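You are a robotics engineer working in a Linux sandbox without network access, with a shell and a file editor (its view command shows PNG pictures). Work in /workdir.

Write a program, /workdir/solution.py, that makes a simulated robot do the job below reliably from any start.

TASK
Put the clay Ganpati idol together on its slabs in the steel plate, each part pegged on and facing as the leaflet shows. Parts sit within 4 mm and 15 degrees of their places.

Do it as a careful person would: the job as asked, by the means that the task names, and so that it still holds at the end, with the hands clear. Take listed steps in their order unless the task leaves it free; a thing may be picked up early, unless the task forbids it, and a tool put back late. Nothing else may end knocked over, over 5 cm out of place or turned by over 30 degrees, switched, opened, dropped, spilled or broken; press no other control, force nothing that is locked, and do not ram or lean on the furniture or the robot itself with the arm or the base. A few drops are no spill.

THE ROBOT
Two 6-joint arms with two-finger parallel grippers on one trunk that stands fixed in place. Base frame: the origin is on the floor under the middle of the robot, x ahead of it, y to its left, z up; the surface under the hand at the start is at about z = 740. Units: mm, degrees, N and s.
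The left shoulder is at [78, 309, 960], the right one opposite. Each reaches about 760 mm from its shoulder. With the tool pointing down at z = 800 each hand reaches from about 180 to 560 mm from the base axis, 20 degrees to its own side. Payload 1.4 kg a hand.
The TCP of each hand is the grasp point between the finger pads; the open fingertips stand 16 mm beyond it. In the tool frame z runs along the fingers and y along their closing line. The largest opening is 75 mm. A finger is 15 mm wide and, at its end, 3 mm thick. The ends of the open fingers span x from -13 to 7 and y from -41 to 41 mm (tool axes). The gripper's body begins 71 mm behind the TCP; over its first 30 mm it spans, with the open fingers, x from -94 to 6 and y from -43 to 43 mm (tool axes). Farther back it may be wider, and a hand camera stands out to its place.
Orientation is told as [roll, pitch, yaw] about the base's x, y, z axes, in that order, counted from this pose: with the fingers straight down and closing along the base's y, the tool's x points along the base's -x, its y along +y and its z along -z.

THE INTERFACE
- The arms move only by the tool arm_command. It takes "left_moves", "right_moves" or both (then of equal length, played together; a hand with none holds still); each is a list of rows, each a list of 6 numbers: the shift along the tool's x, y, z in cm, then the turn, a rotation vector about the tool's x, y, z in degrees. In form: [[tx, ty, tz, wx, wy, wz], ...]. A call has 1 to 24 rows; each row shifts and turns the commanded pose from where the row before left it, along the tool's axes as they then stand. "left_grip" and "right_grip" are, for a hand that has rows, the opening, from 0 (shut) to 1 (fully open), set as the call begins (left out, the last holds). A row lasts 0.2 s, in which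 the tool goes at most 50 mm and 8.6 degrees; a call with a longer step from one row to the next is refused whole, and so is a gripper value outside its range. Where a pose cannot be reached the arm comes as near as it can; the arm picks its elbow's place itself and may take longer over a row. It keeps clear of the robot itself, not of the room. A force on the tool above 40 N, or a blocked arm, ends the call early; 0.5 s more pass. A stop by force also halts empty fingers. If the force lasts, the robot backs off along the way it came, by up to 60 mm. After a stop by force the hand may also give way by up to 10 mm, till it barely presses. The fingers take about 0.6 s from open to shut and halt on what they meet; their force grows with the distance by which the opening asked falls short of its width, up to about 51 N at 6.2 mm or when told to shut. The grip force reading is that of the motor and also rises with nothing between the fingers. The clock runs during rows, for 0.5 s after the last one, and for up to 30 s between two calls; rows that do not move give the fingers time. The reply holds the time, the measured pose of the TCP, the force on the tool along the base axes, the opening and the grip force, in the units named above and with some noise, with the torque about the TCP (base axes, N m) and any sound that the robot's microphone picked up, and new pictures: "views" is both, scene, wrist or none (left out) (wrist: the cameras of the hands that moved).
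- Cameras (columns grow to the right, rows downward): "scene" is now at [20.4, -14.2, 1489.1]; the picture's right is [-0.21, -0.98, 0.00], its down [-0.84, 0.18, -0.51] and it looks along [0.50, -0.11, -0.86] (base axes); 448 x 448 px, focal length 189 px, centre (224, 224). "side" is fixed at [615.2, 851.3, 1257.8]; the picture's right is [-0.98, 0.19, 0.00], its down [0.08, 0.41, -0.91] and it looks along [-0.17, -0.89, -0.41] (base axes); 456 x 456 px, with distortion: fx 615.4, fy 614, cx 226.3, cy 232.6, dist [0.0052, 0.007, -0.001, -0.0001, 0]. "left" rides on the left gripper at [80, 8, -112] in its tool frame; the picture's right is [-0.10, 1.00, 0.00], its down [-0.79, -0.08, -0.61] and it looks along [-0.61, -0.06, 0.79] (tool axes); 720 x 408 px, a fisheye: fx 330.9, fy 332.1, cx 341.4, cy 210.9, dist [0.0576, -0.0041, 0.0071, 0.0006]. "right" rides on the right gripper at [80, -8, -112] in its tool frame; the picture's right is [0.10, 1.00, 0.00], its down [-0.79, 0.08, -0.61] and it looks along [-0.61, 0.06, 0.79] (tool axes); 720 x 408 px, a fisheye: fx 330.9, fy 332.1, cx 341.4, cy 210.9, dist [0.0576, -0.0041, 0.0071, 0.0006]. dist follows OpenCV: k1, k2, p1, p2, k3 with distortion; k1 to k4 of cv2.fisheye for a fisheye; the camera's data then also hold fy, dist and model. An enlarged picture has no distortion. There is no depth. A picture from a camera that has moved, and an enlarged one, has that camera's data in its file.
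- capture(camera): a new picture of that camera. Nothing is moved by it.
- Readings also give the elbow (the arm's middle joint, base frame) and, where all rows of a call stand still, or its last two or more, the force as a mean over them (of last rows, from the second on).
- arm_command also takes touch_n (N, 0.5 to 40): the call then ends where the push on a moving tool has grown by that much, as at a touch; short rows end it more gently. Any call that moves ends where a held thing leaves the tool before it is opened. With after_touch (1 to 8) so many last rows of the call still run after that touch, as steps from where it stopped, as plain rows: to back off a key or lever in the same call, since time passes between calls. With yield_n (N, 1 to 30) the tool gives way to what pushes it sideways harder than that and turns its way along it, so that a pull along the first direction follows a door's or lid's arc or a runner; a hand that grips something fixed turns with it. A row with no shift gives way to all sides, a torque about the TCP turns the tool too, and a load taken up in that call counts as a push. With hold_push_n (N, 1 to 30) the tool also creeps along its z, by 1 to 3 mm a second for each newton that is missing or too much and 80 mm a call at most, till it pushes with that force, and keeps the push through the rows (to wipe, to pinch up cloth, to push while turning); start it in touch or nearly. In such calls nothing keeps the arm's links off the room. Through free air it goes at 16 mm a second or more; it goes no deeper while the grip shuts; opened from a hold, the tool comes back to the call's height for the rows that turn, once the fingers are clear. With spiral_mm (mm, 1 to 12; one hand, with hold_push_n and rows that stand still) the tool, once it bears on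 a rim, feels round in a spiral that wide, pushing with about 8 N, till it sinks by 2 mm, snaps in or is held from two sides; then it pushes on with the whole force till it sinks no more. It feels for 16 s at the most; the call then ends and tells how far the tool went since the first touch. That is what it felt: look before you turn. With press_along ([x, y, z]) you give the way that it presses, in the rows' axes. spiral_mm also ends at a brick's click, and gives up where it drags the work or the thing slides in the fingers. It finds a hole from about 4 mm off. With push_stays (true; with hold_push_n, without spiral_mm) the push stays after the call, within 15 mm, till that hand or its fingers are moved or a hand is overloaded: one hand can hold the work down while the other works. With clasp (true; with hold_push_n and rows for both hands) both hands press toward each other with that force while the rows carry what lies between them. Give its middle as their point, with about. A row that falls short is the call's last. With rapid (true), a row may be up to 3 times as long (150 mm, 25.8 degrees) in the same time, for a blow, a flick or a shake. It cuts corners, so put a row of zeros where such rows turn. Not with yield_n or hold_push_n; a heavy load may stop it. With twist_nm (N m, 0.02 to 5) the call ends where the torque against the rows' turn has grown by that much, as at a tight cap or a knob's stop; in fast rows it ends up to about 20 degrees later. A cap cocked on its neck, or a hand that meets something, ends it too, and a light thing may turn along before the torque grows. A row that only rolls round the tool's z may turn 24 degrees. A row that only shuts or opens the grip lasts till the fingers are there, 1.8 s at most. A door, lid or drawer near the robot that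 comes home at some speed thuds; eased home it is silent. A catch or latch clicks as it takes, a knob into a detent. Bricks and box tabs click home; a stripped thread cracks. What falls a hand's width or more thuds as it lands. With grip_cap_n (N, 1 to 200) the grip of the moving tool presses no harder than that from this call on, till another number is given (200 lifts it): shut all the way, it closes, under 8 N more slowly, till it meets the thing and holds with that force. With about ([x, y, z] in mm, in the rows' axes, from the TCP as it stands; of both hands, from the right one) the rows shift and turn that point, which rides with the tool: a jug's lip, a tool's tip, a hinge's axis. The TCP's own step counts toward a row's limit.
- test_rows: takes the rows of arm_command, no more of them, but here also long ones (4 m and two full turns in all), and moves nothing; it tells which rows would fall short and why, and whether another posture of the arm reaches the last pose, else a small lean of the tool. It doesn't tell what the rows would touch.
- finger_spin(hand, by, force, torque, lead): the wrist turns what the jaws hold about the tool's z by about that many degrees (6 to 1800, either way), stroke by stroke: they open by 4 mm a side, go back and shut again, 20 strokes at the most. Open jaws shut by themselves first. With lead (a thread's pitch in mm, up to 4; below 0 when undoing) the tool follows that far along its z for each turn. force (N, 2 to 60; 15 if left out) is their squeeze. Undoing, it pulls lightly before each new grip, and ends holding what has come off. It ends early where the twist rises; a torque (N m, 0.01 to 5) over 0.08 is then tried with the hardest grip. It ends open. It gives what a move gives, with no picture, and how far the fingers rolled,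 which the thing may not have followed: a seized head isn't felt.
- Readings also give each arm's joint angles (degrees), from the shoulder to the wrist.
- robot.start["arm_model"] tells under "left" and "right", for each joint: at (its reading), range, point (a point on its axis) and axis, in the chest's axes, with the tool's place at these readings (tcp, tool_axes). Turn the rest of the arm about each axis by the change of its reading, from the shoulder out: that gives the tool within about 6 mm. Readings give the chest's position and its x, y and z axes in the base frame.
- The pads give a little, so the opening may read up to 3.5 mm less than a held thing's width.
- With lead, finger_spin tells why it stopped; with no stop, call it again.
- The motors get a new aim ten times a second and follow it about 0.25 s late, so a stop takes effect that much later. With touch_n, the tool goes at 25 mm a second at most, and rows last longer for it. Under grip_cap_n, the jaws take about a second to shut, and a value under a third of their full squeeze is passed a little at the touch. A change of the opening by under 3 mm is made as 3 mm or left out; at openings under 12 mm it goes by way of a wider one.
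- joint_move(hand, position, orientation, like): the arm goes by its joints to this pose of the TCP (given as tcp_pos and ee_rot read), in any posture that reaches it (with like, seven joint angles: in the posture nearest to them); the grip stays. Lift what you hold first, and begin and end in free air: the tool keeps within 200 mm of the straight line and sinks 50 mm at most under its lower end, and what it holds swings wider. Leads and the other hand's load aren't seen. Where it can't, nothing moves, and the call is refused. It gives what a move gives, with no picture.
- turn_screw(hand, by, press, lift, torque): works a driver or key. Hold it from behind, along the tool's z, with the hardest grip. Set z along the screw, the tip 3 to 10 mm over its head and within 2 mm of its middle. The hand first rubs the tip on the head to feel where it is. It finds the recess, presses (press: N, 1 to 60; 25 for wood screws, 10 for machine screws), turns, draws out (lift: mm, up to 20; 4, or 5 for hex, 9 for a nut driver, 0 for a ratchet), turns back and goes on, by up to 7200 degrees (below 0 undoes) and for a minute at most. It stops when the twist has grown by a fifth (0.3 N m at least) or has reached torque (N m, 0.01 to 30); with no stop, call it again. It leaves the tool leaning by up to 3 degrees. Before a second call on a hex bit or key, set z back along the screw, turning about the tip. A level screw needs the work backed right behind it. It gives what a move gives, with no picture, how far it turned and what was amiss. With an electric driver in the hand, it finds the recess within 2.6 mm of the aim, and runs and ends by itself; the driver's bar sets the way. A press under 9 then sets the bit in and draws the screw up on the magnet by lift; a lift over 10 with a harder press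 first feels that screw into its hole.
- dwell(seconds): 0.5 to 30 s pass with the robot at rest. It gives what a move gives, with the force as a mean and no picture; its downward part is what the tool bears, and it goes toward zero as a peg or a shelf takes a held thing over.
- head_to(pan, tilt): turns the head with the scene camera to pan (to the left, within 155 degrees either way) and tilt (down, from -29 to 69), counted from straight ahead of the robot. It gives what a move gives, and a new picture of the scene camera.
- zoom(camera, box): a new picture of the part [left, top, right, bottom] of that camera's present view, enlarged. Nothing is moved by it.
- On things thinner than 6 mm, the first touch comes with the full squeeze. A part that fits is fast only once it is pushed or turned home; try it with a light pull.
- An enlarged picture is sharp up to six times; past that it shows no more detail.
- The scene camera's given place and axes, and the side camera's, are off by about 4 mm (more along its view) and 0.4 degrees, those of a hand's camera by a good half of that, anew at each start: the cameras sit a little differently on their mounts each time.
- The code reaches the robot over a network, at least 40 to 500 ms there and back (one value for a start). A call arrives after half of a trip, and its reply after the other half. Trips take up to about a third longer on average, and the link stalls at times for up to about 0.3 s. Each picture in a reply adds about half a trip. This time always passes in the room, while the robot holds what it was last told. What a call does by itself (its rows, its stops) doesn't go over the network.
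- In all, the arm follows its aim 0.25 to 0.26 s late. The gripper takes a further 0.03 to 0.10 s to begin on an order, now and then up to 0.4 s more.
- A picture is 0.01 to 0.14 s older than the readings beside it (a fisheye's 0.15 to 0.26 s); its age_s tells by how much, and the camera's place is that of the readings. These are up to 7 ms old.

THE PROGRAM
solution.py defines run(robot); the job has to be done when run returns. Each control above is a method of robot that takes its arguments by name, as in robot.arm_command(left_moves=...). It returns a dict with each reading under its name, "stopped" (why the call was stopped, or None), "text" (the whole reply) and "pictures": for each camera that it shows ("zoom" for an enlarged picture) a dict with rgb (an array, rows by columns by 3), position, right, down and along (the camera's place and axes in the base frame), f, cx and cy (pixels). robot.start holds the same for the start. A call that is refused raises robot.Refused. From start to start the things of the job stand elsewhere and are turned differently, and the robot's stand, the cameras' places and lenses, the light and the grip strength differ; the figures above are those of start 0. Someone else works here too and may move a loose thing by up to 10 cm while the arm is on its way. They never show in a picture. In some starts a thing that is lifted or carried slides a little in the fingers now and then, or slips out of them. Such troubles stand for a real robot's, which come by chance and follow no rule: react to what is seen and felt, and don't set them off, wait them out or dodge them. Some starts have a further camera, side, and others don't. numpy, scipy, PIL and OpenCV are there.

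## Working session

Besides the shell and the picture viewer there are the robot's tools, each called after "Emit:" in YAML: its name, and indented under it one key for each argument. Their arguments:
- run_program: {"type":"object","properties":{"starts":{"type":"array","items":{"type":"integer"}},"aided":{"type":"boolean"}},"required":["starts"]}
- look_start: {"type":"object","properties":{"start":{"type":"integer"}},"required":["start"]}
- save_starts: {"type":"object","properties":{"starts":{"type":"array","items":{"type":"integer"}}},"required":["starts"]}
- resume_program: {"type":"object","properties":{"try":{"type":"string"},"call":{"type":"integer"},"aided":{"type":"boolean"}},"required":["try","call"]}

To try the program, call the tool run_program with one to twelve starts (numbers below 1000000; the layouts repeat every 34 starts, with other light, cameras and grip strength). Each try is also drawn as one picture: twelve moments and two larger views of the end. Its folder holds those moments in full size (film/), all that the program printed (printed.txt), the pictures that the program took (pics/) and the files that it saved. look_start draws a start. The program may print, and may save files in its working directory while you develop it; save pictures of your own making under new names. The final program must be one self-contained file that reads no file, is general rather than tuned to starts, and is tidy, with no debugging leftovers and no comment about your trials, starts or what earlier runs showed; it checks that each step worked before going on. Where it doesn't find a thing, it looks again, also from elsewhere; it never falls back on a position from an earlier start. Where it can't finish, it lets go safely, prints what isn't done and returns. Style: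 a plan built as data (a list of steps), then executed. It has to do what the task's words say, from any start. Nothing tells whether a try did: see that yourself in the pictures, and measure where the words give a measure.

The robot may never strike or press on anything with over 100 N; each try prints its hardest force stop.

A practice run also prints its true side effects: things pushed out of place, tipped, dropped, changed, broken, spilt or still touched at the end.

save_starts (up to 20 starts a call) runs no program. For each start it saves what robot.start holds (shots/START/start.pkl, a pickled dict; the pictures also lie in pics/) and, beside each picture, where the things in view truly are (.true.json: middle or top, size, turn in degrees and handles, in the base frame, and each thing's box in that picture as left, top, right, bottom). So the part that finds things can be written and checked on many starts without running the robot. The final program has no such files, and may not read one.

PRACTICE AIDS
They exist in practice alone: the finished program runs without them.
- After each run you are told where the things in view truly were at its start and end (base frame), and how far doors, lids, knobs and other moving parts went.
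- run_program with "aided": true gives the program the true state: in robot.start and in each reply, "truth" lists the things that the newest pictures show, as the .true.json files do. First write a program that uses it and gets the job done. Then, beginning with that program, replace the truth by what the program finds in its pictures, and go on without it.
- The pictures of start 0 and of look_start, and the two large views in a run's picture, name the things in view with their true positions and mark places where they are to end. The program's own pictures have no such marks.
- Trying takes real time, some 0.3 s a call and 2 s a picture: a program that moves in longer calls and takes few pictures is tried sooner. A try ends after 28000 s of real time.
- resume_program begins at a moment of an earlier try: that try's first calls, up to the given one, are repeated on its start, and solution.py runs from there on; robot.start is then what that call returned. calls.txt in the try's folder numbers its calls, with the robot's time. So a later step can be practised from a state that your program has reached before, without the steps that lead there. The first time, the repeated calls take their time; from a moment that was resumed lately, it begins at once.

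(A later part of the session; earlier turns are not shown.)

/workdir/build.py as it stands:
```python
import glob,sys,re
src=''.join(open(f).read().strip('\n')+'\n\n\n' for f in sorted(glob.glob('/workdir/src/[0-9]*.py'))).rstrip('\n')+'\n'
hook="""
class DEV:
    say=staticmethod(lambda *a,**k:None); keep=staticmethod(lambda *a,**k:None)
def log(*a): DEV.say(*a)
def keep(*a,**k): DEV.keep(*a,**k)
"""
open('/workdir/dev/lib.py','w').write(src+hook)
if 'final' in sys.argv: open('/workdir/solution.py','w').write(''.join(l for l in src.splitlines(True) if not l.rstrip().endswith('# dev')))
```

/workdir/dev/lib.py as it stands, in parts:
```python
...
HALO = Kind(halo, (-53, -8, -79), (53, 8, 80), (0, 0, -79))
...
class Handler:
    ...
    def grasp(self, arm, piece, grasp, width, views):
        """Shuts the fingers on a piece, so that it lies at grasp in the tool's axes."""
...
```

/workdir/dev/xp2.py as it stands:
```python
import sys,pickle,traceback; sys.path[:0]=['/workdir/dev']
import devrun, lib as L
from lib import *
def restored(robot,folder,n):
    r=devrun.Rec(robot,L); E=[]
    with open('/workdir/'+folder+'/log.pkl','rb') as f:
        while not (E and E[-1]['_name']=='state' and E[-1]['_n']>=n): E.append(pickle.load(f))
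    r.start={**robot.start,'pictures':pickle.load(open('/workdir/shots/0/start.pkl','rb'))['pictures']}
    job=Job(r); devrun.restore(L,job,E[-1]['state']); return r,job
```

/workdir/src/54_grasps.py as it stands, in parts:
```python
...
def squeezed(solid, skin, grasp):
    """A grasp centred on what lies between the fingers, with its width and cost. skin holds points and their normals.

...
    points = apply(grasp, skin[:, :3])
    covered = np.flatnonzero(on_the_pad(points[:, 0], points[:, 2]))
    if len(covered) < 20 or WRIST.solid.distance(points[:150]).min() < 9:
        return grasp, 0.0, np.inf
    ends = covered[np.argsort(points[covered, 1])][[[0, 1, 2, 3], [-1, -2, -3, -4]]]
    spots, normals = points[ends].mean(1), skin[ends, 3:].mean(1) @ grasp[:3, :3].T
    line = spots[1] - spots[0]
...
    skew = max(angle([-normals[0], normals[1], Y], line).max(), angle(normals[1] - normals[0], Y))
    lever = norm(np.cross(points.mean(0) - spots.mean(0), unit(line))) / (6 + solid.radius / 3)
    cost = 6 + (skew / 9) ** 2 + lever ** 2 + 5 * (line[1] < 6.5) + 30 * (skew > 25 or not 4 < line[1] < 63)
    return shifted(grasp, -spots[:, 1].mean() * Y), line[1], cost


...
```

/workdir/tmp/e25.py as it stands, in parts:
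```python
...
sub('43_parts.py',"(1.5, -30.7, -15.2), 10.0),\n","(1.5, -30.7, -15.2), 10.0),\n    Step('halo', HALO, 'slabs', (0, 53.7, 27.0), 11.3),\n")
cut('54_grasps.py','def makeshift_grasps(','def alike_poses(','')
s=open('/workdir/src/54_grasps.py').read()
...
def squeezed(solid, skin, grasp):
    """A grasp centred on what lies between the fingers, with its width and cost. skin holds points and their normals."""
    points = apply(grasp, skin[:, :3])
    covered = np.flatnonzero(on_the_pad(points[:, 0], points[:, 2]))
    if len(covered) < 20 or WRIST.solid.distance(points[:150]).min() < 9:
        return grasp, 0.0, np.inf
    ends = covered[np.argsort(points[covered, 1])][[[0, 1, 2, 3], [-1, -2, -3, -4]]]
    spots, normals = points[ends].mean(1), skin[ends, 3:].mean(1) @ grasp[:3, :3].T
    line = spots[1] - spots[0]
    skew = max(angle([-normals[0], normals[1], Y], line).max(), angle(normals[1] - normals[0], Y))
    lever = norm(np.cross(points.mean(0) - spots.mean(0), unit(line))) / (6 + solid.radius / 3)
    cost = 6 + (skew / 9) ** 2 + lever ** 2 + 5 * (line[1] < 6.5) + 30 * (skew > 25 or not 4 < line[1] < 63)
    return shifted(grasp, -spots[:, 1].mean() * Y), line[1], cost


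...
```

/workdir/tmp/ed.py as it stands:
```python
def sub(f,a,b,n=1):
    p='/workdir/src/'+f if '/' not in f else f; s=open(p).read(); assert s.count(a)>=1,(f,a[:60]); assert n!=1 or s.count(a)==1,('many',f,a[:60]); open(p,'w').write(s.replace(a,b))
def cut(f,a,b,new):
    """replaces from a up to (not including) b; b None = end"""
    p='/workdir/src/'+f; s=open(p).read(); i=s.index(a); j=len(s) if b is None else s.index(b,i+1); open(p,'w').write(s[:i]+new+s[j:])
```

```bash
cd /workdir && cat > tmp/e1.py <<'EOF'
from ed import *
f='54_grasps.py'
sub(f,'''    line = spots[1] - spots[0]
''','''    line = spots[1] - spots[0]
    if solid is HALO.solid and abs(grasp[1, 1]) > 0.95:
        line = grasp[:3, 1] * line[1] / grasp[1, 1]
''')
sub(f,'''    """A grasp centred on what lies between the fingers, with its width and cost. skin holds points and their normals."""''',
'''    """A grasp centred on what lies between the fingers, with its width and cost. skin holds points and their normals.

    The flat faces of the halo turn into the pads when they are pinched askew."""''')
EOF
cd tmp && python e1.py && cd .. && python build.py && (ONLY=halo,crown python tmp/rt2.py 3 1 17 2>&1 | tail -8 & ONLY=halo,crown python tmp/rt2.py 15 19 7 2>&1 | tail; wait)
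```

```text
15 13s 237MB crow:R6 halo:R24r
19 10s 237MB crow:R7 halo:R18r
7 10s 237MB crow:R7 halo:R16
3 19s 237MB crow:R24 halo:R43r>R23
1 16s 237MB crow:[halo:R27r]R8 halo:L7
17 10s 237MB crow:R6 halo:R28r
```

```bash
cd /workdir && (python tmp/rt2.py 1 2>&1 | tail -8 & python tmp/rt2.py 3 2>&1 | tail; wait); cat src/74_handling.py src/75_seating.py
```

```text
3 112s 271MB bols:R6 bols:L14r bell:R1 righ:R8 left:R4 mous:R12 ches:R3 bles:R7 open:R7 head:L21r trun:L21r ear:R7 ear:R12 crow:FAIL moda:R4 halo:R47r>R18
1 127s 275MB bols:L9 bols:R5 bell:R2 righ:R10 left:R4 mous:L8 ches:R2 bles:L6 open:R7 head:L4 trun:L30p>L14p ear:R13p ear:L14 crow:R21 moda:R4 halo:R27r
# ======================================================================== taking, leaving and passing parts

GRIP = 20
PINCH = np.array([1.0, 0, 6])
SLIPS = [(0 * Y, 7), (0 * Y, 18), *((sign * swing, 9) for swing in (14 * Y, 30 * Y, 15 * Z, 15 * X, 50 * Y, 75 * Y)
                                    for sign in (1, -1))]


class Handler:
    """Takes parts and lets them go."""

    def __init__(self, rig, scout):
        self.rig, self.scout = rig, scout

    @property
    def room(self):
        return self.rig.room

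    def sight(self, arm, piece, views, reach):
        """Fits a piece anew to a picture from where the arm stands; the earlier views tell how deep it lies in that."""
        arm.settle()
        views = close_ups(piece, [*views, arm.look(piece.centre, 1.15 * piece.radius + 22)])
        drift = loosely(np.eye(4), piece.centre, 0.5, reach / 2.5)
        chain = (*drift, *loosely(piece.T, piece.centre, 2, 1))
        shots = [Shot(view, () if view is views[-1] else (*drift, *loosely(view.T, piece.centre, 0, 0.7)),
                      {piece: (piece.solid, chain)}, self.room.pieces(piece)) for view in views]
        slide(shots[-1:], drift[1], reach)
        fit(shots)
        share = agreement(shots[-1:], piece)[0]
        log('sighted', round(share, 2), (end_of(chain) - piece.T)[:3, 3], rotvec((end_of(chain) @ inv(piece.T))[:3, :3]))  # dev
        keep('sight', shots)  # dev
        if share < 0.45:
            raise Trouble('it is not where it was seen')
        piece.T = end_of(chain)
        return [shot.view for shot in shots]

    def grasp(self, arm, piece, grasp, width, views):
        """Shuts the fingers on a piece, so that it lies at grasp in the tool's axes."""
        goal, opening = piece.T @ inv(grasp), width + TO_TAKE
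        self.rig.approach(arm, goal, -self.rig.stand_off(arm, goal, piece, opening) * goal[:3, 2], opening)
        start = arm.tool
        try:
            for back, step, reach in ((18, 11, 7), (0, 5, 3)):
                views = self.sight(arm, piece, views, reach)
                goal = piece.T @ inv(grasp)
                if arm.creep(backed(goal, back), goal[:3, 2], step, 1.0 + back / 10, give=5) > 3.5:
                    raise Trouble('the fingers met something on their way')
            arm.wait(3, grip=0, grip_cap_n=GRIP)
            arm.wait(2)
            log('gripped', round(width, 1), arm.gap, arm.reply[arm.hand + '_finger_force'], (arm.tool - goal)[:3, 3])  # dev
            if not max(width - 9, 1.5) < arm.gap < width + 6:
                arm.wait(1, grip=opening)
                raise Trouble('the fingers did not close on it as they should')
        except Trouble:
            self.withdraw(arm, -arm.tool[:3, 2], (arm.tool - start)[:3, 3] @ arm.tool[:3, 2])
            raise
        arm.load = Piece(piece.kind, inv(arm.tool) @ piece.T)
        arm.load.T[1, 3], arm.load.sure = grasp[1, 3], True

    def withdraw(self, arm, way, distance, careful=14):
        """Moves the tool straight off, gently at first."""
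        tool = arm.tool
        for _ in range(2):
            arm.recover_aim()
            try:
                arm.creep(shifted(tool, min(careful, distance) * way), way, 3.5, give=8)
                if distance > careful:
                    arm.steer(shifted(tool, distance * way))
                return
            except OutOfReach:
                self.rig.step_aside(arm.other)

    def pick(self, arm, piece, grasp, width, views):
        way = self.room.way_out(piece)
        if views[-1].hand != arm.hand:
            views = self.sight_from_afar(arm, piece, views)
        self.grasp(arm, piece, grasp, width, views)
        self.room.loose.remove(piece)
        pegged = piece.kind is HALO or self.room.in_plate(piece.centre)
        self.withdraw(arm, way, LIFT[2], 18 if pegged else 8)
        self.see_load(arm)

    def sight_from_afar(self, arm, piece, views):
        """Brings a piece that the other arm's camera has seen into this arm's reckoning."""
        self.scout.take_vantage(arm, piece.centre, [piece], views)
        return self.sight(arm, piece, views, 12)

    def see_load(self, arm):
        """Finds how the load lies between the fingers; tells by how many mm it has slid."""
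        arm.settle()
        if arm.gap < 1.5:
            raise Trouble('it has slipped out of the fingers')
        load, tool, fits = arm.load, arm.tool, []
        view = close_ups(arm.held, [arm.look(arm.held.centre, 1.15 * load.radius + 22)])[0]
        for swing, reach in SLIPS:
            swung = pose(turn(swing), PINCH) @ shifted(load.T, -PINCH)
            chain = (tool, *loosely(swung, PINCH, (4, 9, 4), (reach / 2.3, 1, reach / 2.3)))
            shots = [Shot(view, (), {load: (load.solid, chain)})]
            slide(shots, chain[2], (reach, 0, reach))
            fit(shots, (4, 3, 2, 1.3, 0.9))
            found, length = agreement(shots, load)
            share = found * min(length / 40, 1)
            fits.append((share - 0.14 * bool(fits) - norm(swing) / 600, share, length, inv(tool) @ end_of(chain), shots))
            if fits[-1][0] > 0.76:
                break
        _, share, length, T, shots = max(fits, key=lambda entry: entry[0])
        log('load', len(fits), round(share, 2), (T - load.T)[:3, 3], rotvec((T @ inv(load.T))[:3, :3]), arm.gap)  # dev
        keep('load', shots)  # dev
        if share < 0.4:
            load.sure = length < 40
            return 0.0 if load.sure else np.inf
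        slid = norm(apply(T, load.solid.points) - apply(load.T, load.solid.points)).mean()
        load.T, load.sure = T, True
        return slid

    def release(self, arm):
        """Opens the fingers as wide as suits what stands round them; gives the piece as they leave it."""
        piece, openings = arm.held, np.clip(arm.gap + 1.5 + np.array([TO_LEAVE, 10, 14, 19]), 12.5, OPEN)
        q = arm.solve(backed(arm.tool, np.array([0, 6, 14, 24, 36])))[0]
        obstacles = [piece, *self.room.obstacles(), *arm.other.obstacles()[1:4]]
        gaps = [np.minimum(arm.leeway(q, opening, obstacles), 5).sum() for opening in openings]
        arm.load, piece.share, piece.sure = None, 0.9, True
        arm.wait(2, grip=openings[np.argmax(gaps)])
        return piece

    def back_off(self, arm, piece):
        self.withdraw(arm, -arm.tool[:3, 2], self.rig.stand_off(arm, arm.tool, piece, arm.gap))

    def put_down(self, arm, tool):
        rest = tool @ arm.load.T
        self.rig.approach(arm, tool, LIFT)
        self.see_load(arm)
        tool = rest @ inv(arm.load.T)
        arm.steer(shifted(tool, 14 * Z))
        depth = 3 if arm.load.sure else 15
        left = arm.creep(shifted(tool, -depth * Z), -Z, 2, guided=depth + 5, give=2.5) - depth
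        log('put down', left)  # dev
        if left > 11 and arm.load.sure:
            self.withdraw(arm, Z, LIFT[2] - left)
            raise Trouble('something lies where it was to rest')
        piece = self.release(arm)
        piece.T = set_down(piece.kind, piece.T, self.room.levels)
        self.room.loose.append(piece)
        self.back_off(arm, piece)

    def hand_over(self, giver, tool, grasp, width):
        taker = giver.other
        self.rig.step_aside(taker)
        self.rig.travel(giver, giver.solve(tool)[0])
        self.see_load(giver)
        piece = giver.held
        views = self.sight_from_afar(taker, piece, [giver.look(piece.centre, 1.15 * piece.radius + 22)])
        self.grasp(taker, piece, grasp, width, views)
        self.back_off(giver, self.release(giver))
        self.see_load(taker)
# ======================================================================== putting a part on its peg

SEARCH = [(0, 0), (0, 0), (1.7, 0), (-1.7, 0), (0, 1.7), (0, -1.7)]


class Seating:
    """Puts the part that an arm holds on the peg of a step, while the other arm's camera watches.

    While it is wary, it stops at pictures that leave a doubt."""

    def __init__(self, handler, step, arm, tool, wary):
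        self.wary = wary
        self.handler, self.rig, self.room, self.step, self.arm = handler, handler.rig, handler.room, step, arm
        seats = seat_choices(step.kind, self.room.seat(step))[0][:, 0]
        self.turn = inv(seats[0]) @ seats[norm(rotvec((inv(seats) @ tool @ arm.load.T)[:, :3, :3])).argmin()]

    @property
    def seat(self):
        return self.room.seat(self.step) @ self.turn

    @property
    def foot(self):
        return apply(self.seat, self.step.kind.hole)

    @property
    def out(self):
        return -self.room.seat(self.step)[:3, :3] @ self.step.kind.way_in

    def tool(self, height=0.0):
        """The tool's pose with the part at a height over its seat."""
        return shifted(self.seat @ inv(self.arm.load.T), height * self.out)

    def misfit(self):
        """How far the held part's hole lies over its peg's foot and beside the peg, and by how much the part is turned."""
        T = self.arm.held.T
        off = apply(T, self.step.kind.hole) - self.foot
        return off @ self.out, norm(np.cross(off, self.out)), norm(rotvec((T @ inv(self.seat))[:3, :3]))

    def carry_out(self):
        arm, handler, name, clear = self.arm, self.handler, self.step.name, self.step.length + 25
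        self.rig.approach(arm, self.tool(), clear * self.out)
        if handler.see_load(arm) > 3.5 and self.wary:
            raise Trouble('it has slid in the fingers')
        self.post_watcher()
        self.observe(8)
        arm.steer(self.tool(clear))
        try:
            if not any(self.lower(frame(self.out, X) @ [*offset, 0]) for offset in SEARCH):
                raise Upset('it does not go onto its peg')
        except Trouble:
            if arm.gap > 1.5:
                handler.withdraw(arm, self.out, clear - self.misfit()[0])
            raise
        self.room.seated[name] = piece = handler.release(arm)
        handler.back_off(arm, piece)
        piece.share = self.observe(3)
        self.room.level()

    def post_watcher(self):
        """Brings the other camera to see the peg along the fingers' closing line, which their own camera can't."""
        def dislike(ways, _):
            return 5 * (1 - (ways @ tool[:3, 1]) ** 2) + 2 * (ways @ self.out) ** 2

        arm, tool = self.arm, self.tool()
        width, heights = (28, (20, 50)) if self.step.kind is HALO else (7, (5, self.step.length + 5))
        ring = width * bearing(np.arange(0, 360, 90), 0) @ frame(self.out, tool[:3, 1]).T
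        points = np.concatenate([self.foot + height * self.out + ring for height in heights])
        holder = [*arm.obstacles(tool)[:4], *arm.obstacles(backed(tool, 1.4 * STAND_OFF))[:4]]
        self.rig.visit(arm.other, self.rig.vantages(arm.other, points, (190, 380), (6, 60), dislike,
                                                    keep_off=holder, floor=TABLE + 45))

    def observe(self, reach):
        """Fits the idol and the part to a picture from each hand; gives the part's share."""
        arm, name = self.arm, self.step.name
        arm.settle()
        part = arm.held if arm.load else self.room.seated[name]
        centre = (self.foot + part.centre) / 2
        radius = max(norm(part.centre - centre) + part.radius + 8, 72)
        views = [hand.look(centre, radius, 2.6 if radius < 90 else 2) for hand in (arm, arm.other)]
        shares = self.handler.scout.fit_idol(views, self.foot, reach, [name], arm if arm.load else None)
        log('shares', shares['load' if arm.load else name][0], shares[self.step.on][0],  # dev
            np.array(self.misfit() if arm.load else self.room.astray(self.step, self.room.seated[name])))  # dev
        if arm.load and self.wary and is_gone(*shares[self.step.on]):
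            raise Upset(f'the {self.step.on} cannot be made out')
        return shares['load' if arm.load else name][0]

    def lower(self, offset):
        """One try to slide the part onto its peg; tells whether it went home."""
        arm, length = self.arm, self.step.length
        above = self.misfit()[0] > length + 7
        arm.creep(self.tool(length + 7), -self.out if above else self.out, 6 if above else 3, 1.5, give=8)
        if self.observe(3) < 0.35 and self.wary:
            raise Trouble('it does not lie in the fingers as it did')
        if arm.solve(np.array([self.tool(), self.tool(length)]))[1].min() < 1:
            raise OutOfReach('the arm cannot hold it square to its seat')
        left = arm.creep(shifted(self.tool(-1), offset), -self.out, 2.2, 0.7, length + 2.5)
        log('lowered', left - 1)  # dev
        self.observe(3)
        height, beside, _ = self.misfit()
        return height < 3 and beside < 5
```

```bash
cd /workdir && cat src/76_job.py src/70_moving.py; cat mk.py; sed -n '/^def main/,$p' dev/devrun.py
```

```text
# ======================================================================== the job

PATIENCE = 8
TIME_LIMIT = 14000
ALLOWED = 4.0, 15.0


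class Job:
    """Works through the plan, and takes up again what has come undone."""

    def __init__(self, robot):
        self.rig = Rig(robot)
        self.scout = Scout(self.rig)
        self.handler = Handler(self.rig, self.scout)
        self.planner, self.upset = None, False
        self.setbacks, self.seatings, self.tried = Counter(), Counter(), {step.name: [] for step in PLAN}

    @property
    def room(self):
        return self.rig.room

    @property
    def holder(self):
        return next((arm for arm in self.rig.arms if arm.load), None)

    def prepare(self):
        """Finds the things and calibrates the arms; tells whether that worked."""
        for _ in range(3):
            with self.caught('getting ready'):
                self.scout.survey()
                self.scout.calibrate()
                return True
        return False

    def next_step(self):
        """The first step still to do whose peg is there, as long as patience and time last."""
        seated, in_time = self.room.seated, max(arm.reply['t'] for arm in self.rig.arms) < TIME_LIMIT
        return next((step for step in PLAN if step.name not in seated and step.on in seated
                     and self.setbacks[step.name] < PATIENCE and in_time), None)

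    def assemble(self):
        """Carries out the steps, and sets down a part that is left in a hand."""
        self.setbacks.clear()
        while step := self.next_step():
            keep('state', self, step)  # dev
            with self.caught(step.name):
                self.advance(step)
        for _ in range(4):
            with self.caught('putting it back'):
                if self.holder:
                    self.move_on(None)

    @contextlib.contextmanager
    def caught(self, name):
        """Counts a trouble against a step, and brings the arms into a known state."""
        try:
            yield
        except (Trouble, self.rig.robot.Refused) as trouble:
            print(f'{name}: {trouble}')
            log('TROUBLE', name, trouble)  # dev
            self.setbacks[name] += PATIENCE if isinstance(trouble, Lost) else 1
            self.upset |= isinstance(trouble, Upset)
            for arm in self.rig.arms:
                arm.recover_aim()
                arm.wait(1)
                if arm.load and arm.gap < 1.5:
                    self.room.loose.append(Piece(arm.load.kind, set_down(arm.load.kind, arm.held.T, self.room.levels)))
                    self.upset |= bool(self.room.in_plate(arm.held.centre, 60))
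                    arm.load = None

    def advance(self, step):
        """Takes the step's part one stage further on its way to its seat."""
        self.setbacks[step.name] += 0.3
        if self.upset:
            self.upset = False
            self.audit(list(self.room.seated))
        elif self.holder:
            self.move_on(step)
        else:
            self.fetch(step)

    def fetch(self, step):
        """Takes the step's part, or else a part that keeps the hands from it."""
        piece, views = self.scout.find(step.kind, self.room.seat(step)[:3, 3])
        if self.sits(step, piece):
            self.room.loose.remove(piece)
            self.room.seated[step.name] = piece
            return
        planner = Planner(self.rig.arms, self.room, step, piece, self.tried[step.name])
        choice = planner.first_grasp()
        if not choice and (hindrance := planner.hindrance()):
            piece, views = self.scout.find(hindrance[0].kind, hindrance[0].centre)
            its_step = next(other for other in PLAN if other.kind is piece.kind)
            planner = Planner(self.rig.arms, self.room, its_step, piece, self.tried[its_step.name], hindrance[1])
            choice = planner.first_grasp()
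        if not choice:
            raise Trouble('there is no way to take it')
        arm, grasp, width = choice
        log('PICK', piece.kind.shape.__name__, arm.hand, round(width), round(angle((piece.T @ inv(grasp))[:3, 2], -Z)))  # dev
        self.planner = planner
        self.tried[planner.step.name].append(grasp)
        self.handler.pick(arm, piece, grasp, width, views)

    def move_on(self, step):
        """Seats the held part, passes it to the other hand, or sets it down."""
        arm, planner = self.holder, self.planner
        if planner.step is not step and planner.keep_off is None:
            planner.keep_off = []
        route = planner.onward(arm) or Route(0, 0, 'rest', planner.lying @ inv(arm.load.T))
        if route.action == 'rest':
            self.handler.put_down(arm, route.tool)
        elif route.action == 'pass':
            self.handler.hand_over(arm, route.tool, route.onward, route.width)
        else:
            Seating(self.handler, step, arm, route.tool, self.setbacks[step.name] < 4).carry_out()
            self.seatings[step.name] += 1
            for arm in self.rig.arms:
                arm.barred = arm.barred[:0]
            piece = self.room.seated[step.name]
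            if piece.share < 0.5 or not self.sits(step, piece):
                self.audit([step.name], strict=True)

    def sits(self, step, piece, strict=True):
        """Whether a piece is at the step's place; if strict, well within what is allowed at its first two seatings."""
        bears = any(other.on == step.name for other in PLAN)
        bounds = (2.6 if bears else 3.2, 11) if strict and self.seatings[step.name] < 3 else ALLOWED
        return np.less(self.room.astray(step, piece), bounds).all()

    def audit(self, names, strict=False):
        """Looks at the idol closely; of the named parts, those count as loose again that are gone or sit askew."""
        seated, shares = self.room.seated, self.scout.review(names)
        log('AUDIT', *(f'{step.name} {shares[step.name][0]:.2f} {np.array(self.room.astray(step, seated[step.name]))};'  # dev
                       for step in PLAN if step.name in names))  # dev
        for step in PLAN:
            if step.name in seated and (step.name in names or step.on not in seated):
                piece, gone = seated[step.name], is_gone(*shares[step.name]) or step.on not in seated
                laden = any(other.on == step.name and other.name in seated for other in PLAN)
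                piece.share = shares[step.name][0]
                if gone or not (laden or self.sits(step, piece, strict)):
                    print(f'{step.name}: it does not sit as it should')
                    log('TROUBLE', step.name, 'unseated', gone)  # dev
                    piece.sure = not gone
                    self.room.loose.append(seated.pop(step.name))

    def undone(self):
        seated = self.room.seated
        return [step.name for step in PLAN if step.name not in seated or not self.sits(step, seated[step.name], False)]


def run(robot):
    job = Job(robot)
    if job.prepare():
        for _ in range(3):
            job.assemble()
            with job.caught('checking the idol'):
                job.audit(list(job.room.seated))
                if len(job.room.seated) > len(PLAN):
                    break
    for arm in job.rig.arms:
        with job.caught('taking the hands away'):
            job.rig.step_aside(arm)
    print('Not done: ' + ', '.join(job.undone()) if job.undone() else 'The idol is put together.')
# ======================================================================== moving both arms about the room

OVERHEAD = TABLE + 75
OPEN = 75.0


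def lowest(tools, load=None):
    """The height of the lowest point of a hand and its load."""
    balls = np.r_[finger_balls(OPEN, False), wrist_balls(False)]
    if load:
        balls = np.r_[balls, carried(load.T, balls_round(load.solid, 6))]
    return (tools[..., 2, :3] @ balls[:, :3].T - balls[:, 3]).min(-1) + tools[..., 2, 3]


class Rig:
    """Both arms and their ways through the room. doubt is by how much the room and the hands may yet be off."""

    def __init__(self, robot):
        self.robot, self.arms, self.doubt = robot, [Arm(robot, hand) for hand in HANDS], 0
        self.arms[0].other, self.arms[1].other = self.arms[::-1]
        self.room = Room(pose(p=(470, 0, TABLE)), [], [Box.standing((650, 0), (1000, 3000), 0, TABLE + 175)])

    def obstacles(self, arm):
        return [Padded(thing, self.doubt) for thing in self.room.obstacles() + arm.other.obstacles()]

    def way(self, arm, goal):
        """The corners of a way to joint angles. Only near its ends may it come low or close to things."""
        def free(q):
            links = arm.model.links(q)
            same, margin = arm.solve(links[6])
            apart = links[6][:, None, :3, 3] - tools[:, :3, 3]
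            near_end = norm((q[:, None] - ends) * EFFORT).min(1) < 6
            good = (norm(same - q) < 1) & (near_end | (margin > least_margin) & arm.allowed(q))
            good &= norm((links[4][:, :3, 3] - SHOULDER[arm.hand])[:, :2]) > 90
            good &= lowest(links[6], arm.load) > np.minimum((lows + 0.6 * norm(apart[..., :2])).min(1), OVERHEAD)
            if arm.load:
                good &= near_end | self.room.on_table(links[6][:, :3, 3])
            need, doubtful = np.minimum((gaps + 0.15 * norm(apart)).min(1), 9), np.flatnonzero(good)
            for fine in (False, True):
                doubtful = doubtful[arm.leeway(q[doubtful], arm.gap, obstacles, fine, arm.load) < need[doubtful]]
            good[doubtful] = False
            return good

        obstacles, ends = self.obstacles(arm), np.array([arm.q, goal])
        tools = arm.model.tool(ends)
        gaps, lows = arm.leeway(ends, arm.gap, obstacles, True, arm.load) - 0.3, lowest(tools, arm.load) - 3
        least_margin = min(2.5, arm.solve(tools)[1].min() - 0.2)
        raised = [arm.solve(np.array([shifted(backed(tool, back), up * Z) for back, up in
                                      ((0, 50), (50, 0), (0, 140), (50, 50), (110, 60), (50, 140))])) for tool in tools]
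        return find_path(*ends, free, [q[margin > 3] for q, margin in raised])

    def travel(self, arm, goal, opening=None, right_of_way=True):
        """Takes an arm to joint angles, with its fingers no wider on the way than they are to be there."""
        if opening is not None and opening < arm.gap - 2:
            arm.wait(1, grip=opening)
        for _ in range(4):
            arm.recover_aim()
            corners = self.way(arm, goal)
            if corners is None:
                if not (right_of_way and self.step_aside(arm.other)):
                    break
                continue
            try:
                for start, end in zip(corners, corners[1:]):
                    arm.follow(joint_line(start, end), 30 if arm.load else 42)
            except OutOfReach:
                continue
            if opening is not None and opening > arm.gap + 2:
                arm.wait(1, grip=opening)
            return
        arm.barred = np.r_[arm.barred, [goal]]
        raise OutOfReach(f'the {arm.hand} arm finds no way')

    def step_aside(self, arm):
        """Parks an arm if it is empty and not parked yet; tells whether it did."""
        if arm.load or abs(arm.q[0]) > 90:
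            return False
        self.travel(arm, PARKED * [SIDE[arm.hand], 1, 1, 1, 1, 1], right_of_way=False)
        return True

    def stand_off(self, arm, tool, piece, gap):
        """How far behind a pose the fingers are clear of the piece that they hold there, as far as there is room."""
        deepest = apply(inv(tool) @ piece.T, piece.solid.points)[:, 2].min()
        backs = np.linspace(STAND_OFF, max(30 - deepest, STAND_OFF), 5)
        q, margin = arm.solve(backed(tool, backs[1:]))
        good = (margin > 2) & arm.allowed(q) & (arm.leeway(q, gap, self.room.obstacles(piece)) > 2)
        return backs[np.argmin(np.r_[good, False])]

    def approach(self, arm, tool, away, opening=None):
        """Brings a tool to a shift away from a pose, with the other arm out of the way from there on."""
        q = arm.solve(np.array([shifted(tool, away), tool, backed(tool, STAND_OFF)]))[0]
        if arm.leeway(q, OPEN, arm.other.obstacles(), False, arm.load).min() < ROOMY - 1:
            self.step_aside(arm.other)
        self.travel(arm, q[0], opening)

    def vantages(self, arm, points, ranges, elevations, dislike, unseen=(), keep_off=(), floor=OVERHEAD):
        """Joint angles from which an arm's camera has points in sight, the best first. Unseen pieces hide nothing."""
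        count = 8000
        ways = bearing(RANDOM.uniform(0, 360, count), RANDOM.uniform(*elevations, count))
        distances = RANDOM.uniform(*ranges, count)
        eyes = points.mean(0) + ways * distances[:, None]
        axes = frame(-ways, RANDOM.normal(size=ways.shape)) @ rot(X, -RANDOM.uniform(10, 18, count))
        tools = pose(axes, eyes) @ inv(arm.model.mount)
        q, margin = arm.solve(tools)
        costs = dislike(ways, q) + distances / 100 + norm((q - arm.q) * EFFORT) / 80
        good = np.flatnonzero(margin > 4)
        good = good[lowest(tools[good]) > floor]
        good = good[np.argsort(costs[good])[:500]]
        good = good[arm.allowed(q[good]) & (arm.leeway(q[good], OPEN, [*self.obstacles(arm), *keep_off], False) > 8)][:150]
        sights = points[:, None] + (eyes[good, None] - points)[:, :, None] * np.geomspace(0.03, 0.9, 20)[:, None]
        hiding = [*self.room.furniture, *self.room.pieces(*unseen), *arm.other.obstacles()[:4], *keep_off]
        hidden = clearance(hiding, np.pad(sights, [(0, 0)] * 3 + [(0, 1)]), 2) < 0.5
        return q[good[np.argsort(costs[good] + 8 * hidden.mean(1))]]

    def visit(self, arm, postures):
        """Takes an arm to the first of some postures that it can get to, and lets it come to rest."""
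        for q in postures[:4]:
            try:
                self.travel(arm, q, OPEN)
            except OutOfReach:
                continue
            arm.settle()
            return
        raise OutOfReach(f'the {arm.hand} camera cannot get there')
"""python mk.py [steps] [folder call]: builds a development solution.py with a frozen copy of the library."""
import sys,os,shutil,time
os.system('python /workdir/build.py'); name='lib_%d'%(time.time()%1e6); os.makedirs('/workdir/dev/frozen',exist_ok=True); shutil.copy('/workdir/dev/lib.py',f'/workdir/dev/frozen/{name}.py')
steps=int(sys.argv[1]) if len(sys.argv)>1 else 99; state=('/workdir/'+sys.argv[2],int(sys.argv[3])) if len(sys.argv)>3 else None
open('/workdir/solution.py','w').write(f"import sys; sys.path[:0]=['/workdir/dev','/workdir/dev/frozen']\nimport {name} as L, devrun\ndef run(robot): devrun.main(robot,L,{steps},{state})\n")
def main(robot,L,steps=99,state=None,cap=3500,troubles=9):
    r=Rec(robot,L)
    try:
        if state:
            folder,n=state; E=[]
            with open(folder+'/log.pkl','rb') as f:
                while not (E and E[-1]['_name']=='state' and E[-1]['_n']>=n): E.append(pickle.load(f))
            r.start={**robot.start,'pictures':pickle.load(open('/workdir/shots/0/start.pkl','rb'))['pictures']}
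            L.Job.prepare=lambda job:restore(L,job,E[-1]['state']) or True
        go=L.Job.advance
        def limited(job,step):
            if len(job.room.seated)>steps or os.path.exists('/workdir/STOP') or r.troubles>=troubles: raise SystemExit
            go(job,step)
        L.Job.advance=limited; r.cap=r.start.get('t',0)+cap
        L.run(r)
    except SystemExit: pass
    except Exception: r.say(traceback.format_exc()); print(traceback.format_exc()[-600:])
    r.say('END cpu %.0f'%time.process_time())
```

```bash
cd /workdir && sed -i 's/cap=3500,troubles=9/cap=4300,troubles=9/' dev/devrun.py && rm -f STOP KILL && python mk.py && cat solution.py && rm -rf src_020 && cp -r src src_020 && free -m
```

```text
import sys; sys.path[:0]=['/workdir/dev','/workdir/dev/frozen']
import lib_806839 as L, devrun
def run(robot): devrun.main(robot,L,99,None)
               total        used        free      shared  buff/cache   available
Mem:            3984         370        3500          13         378        3613
Swap:              0           0           0
```

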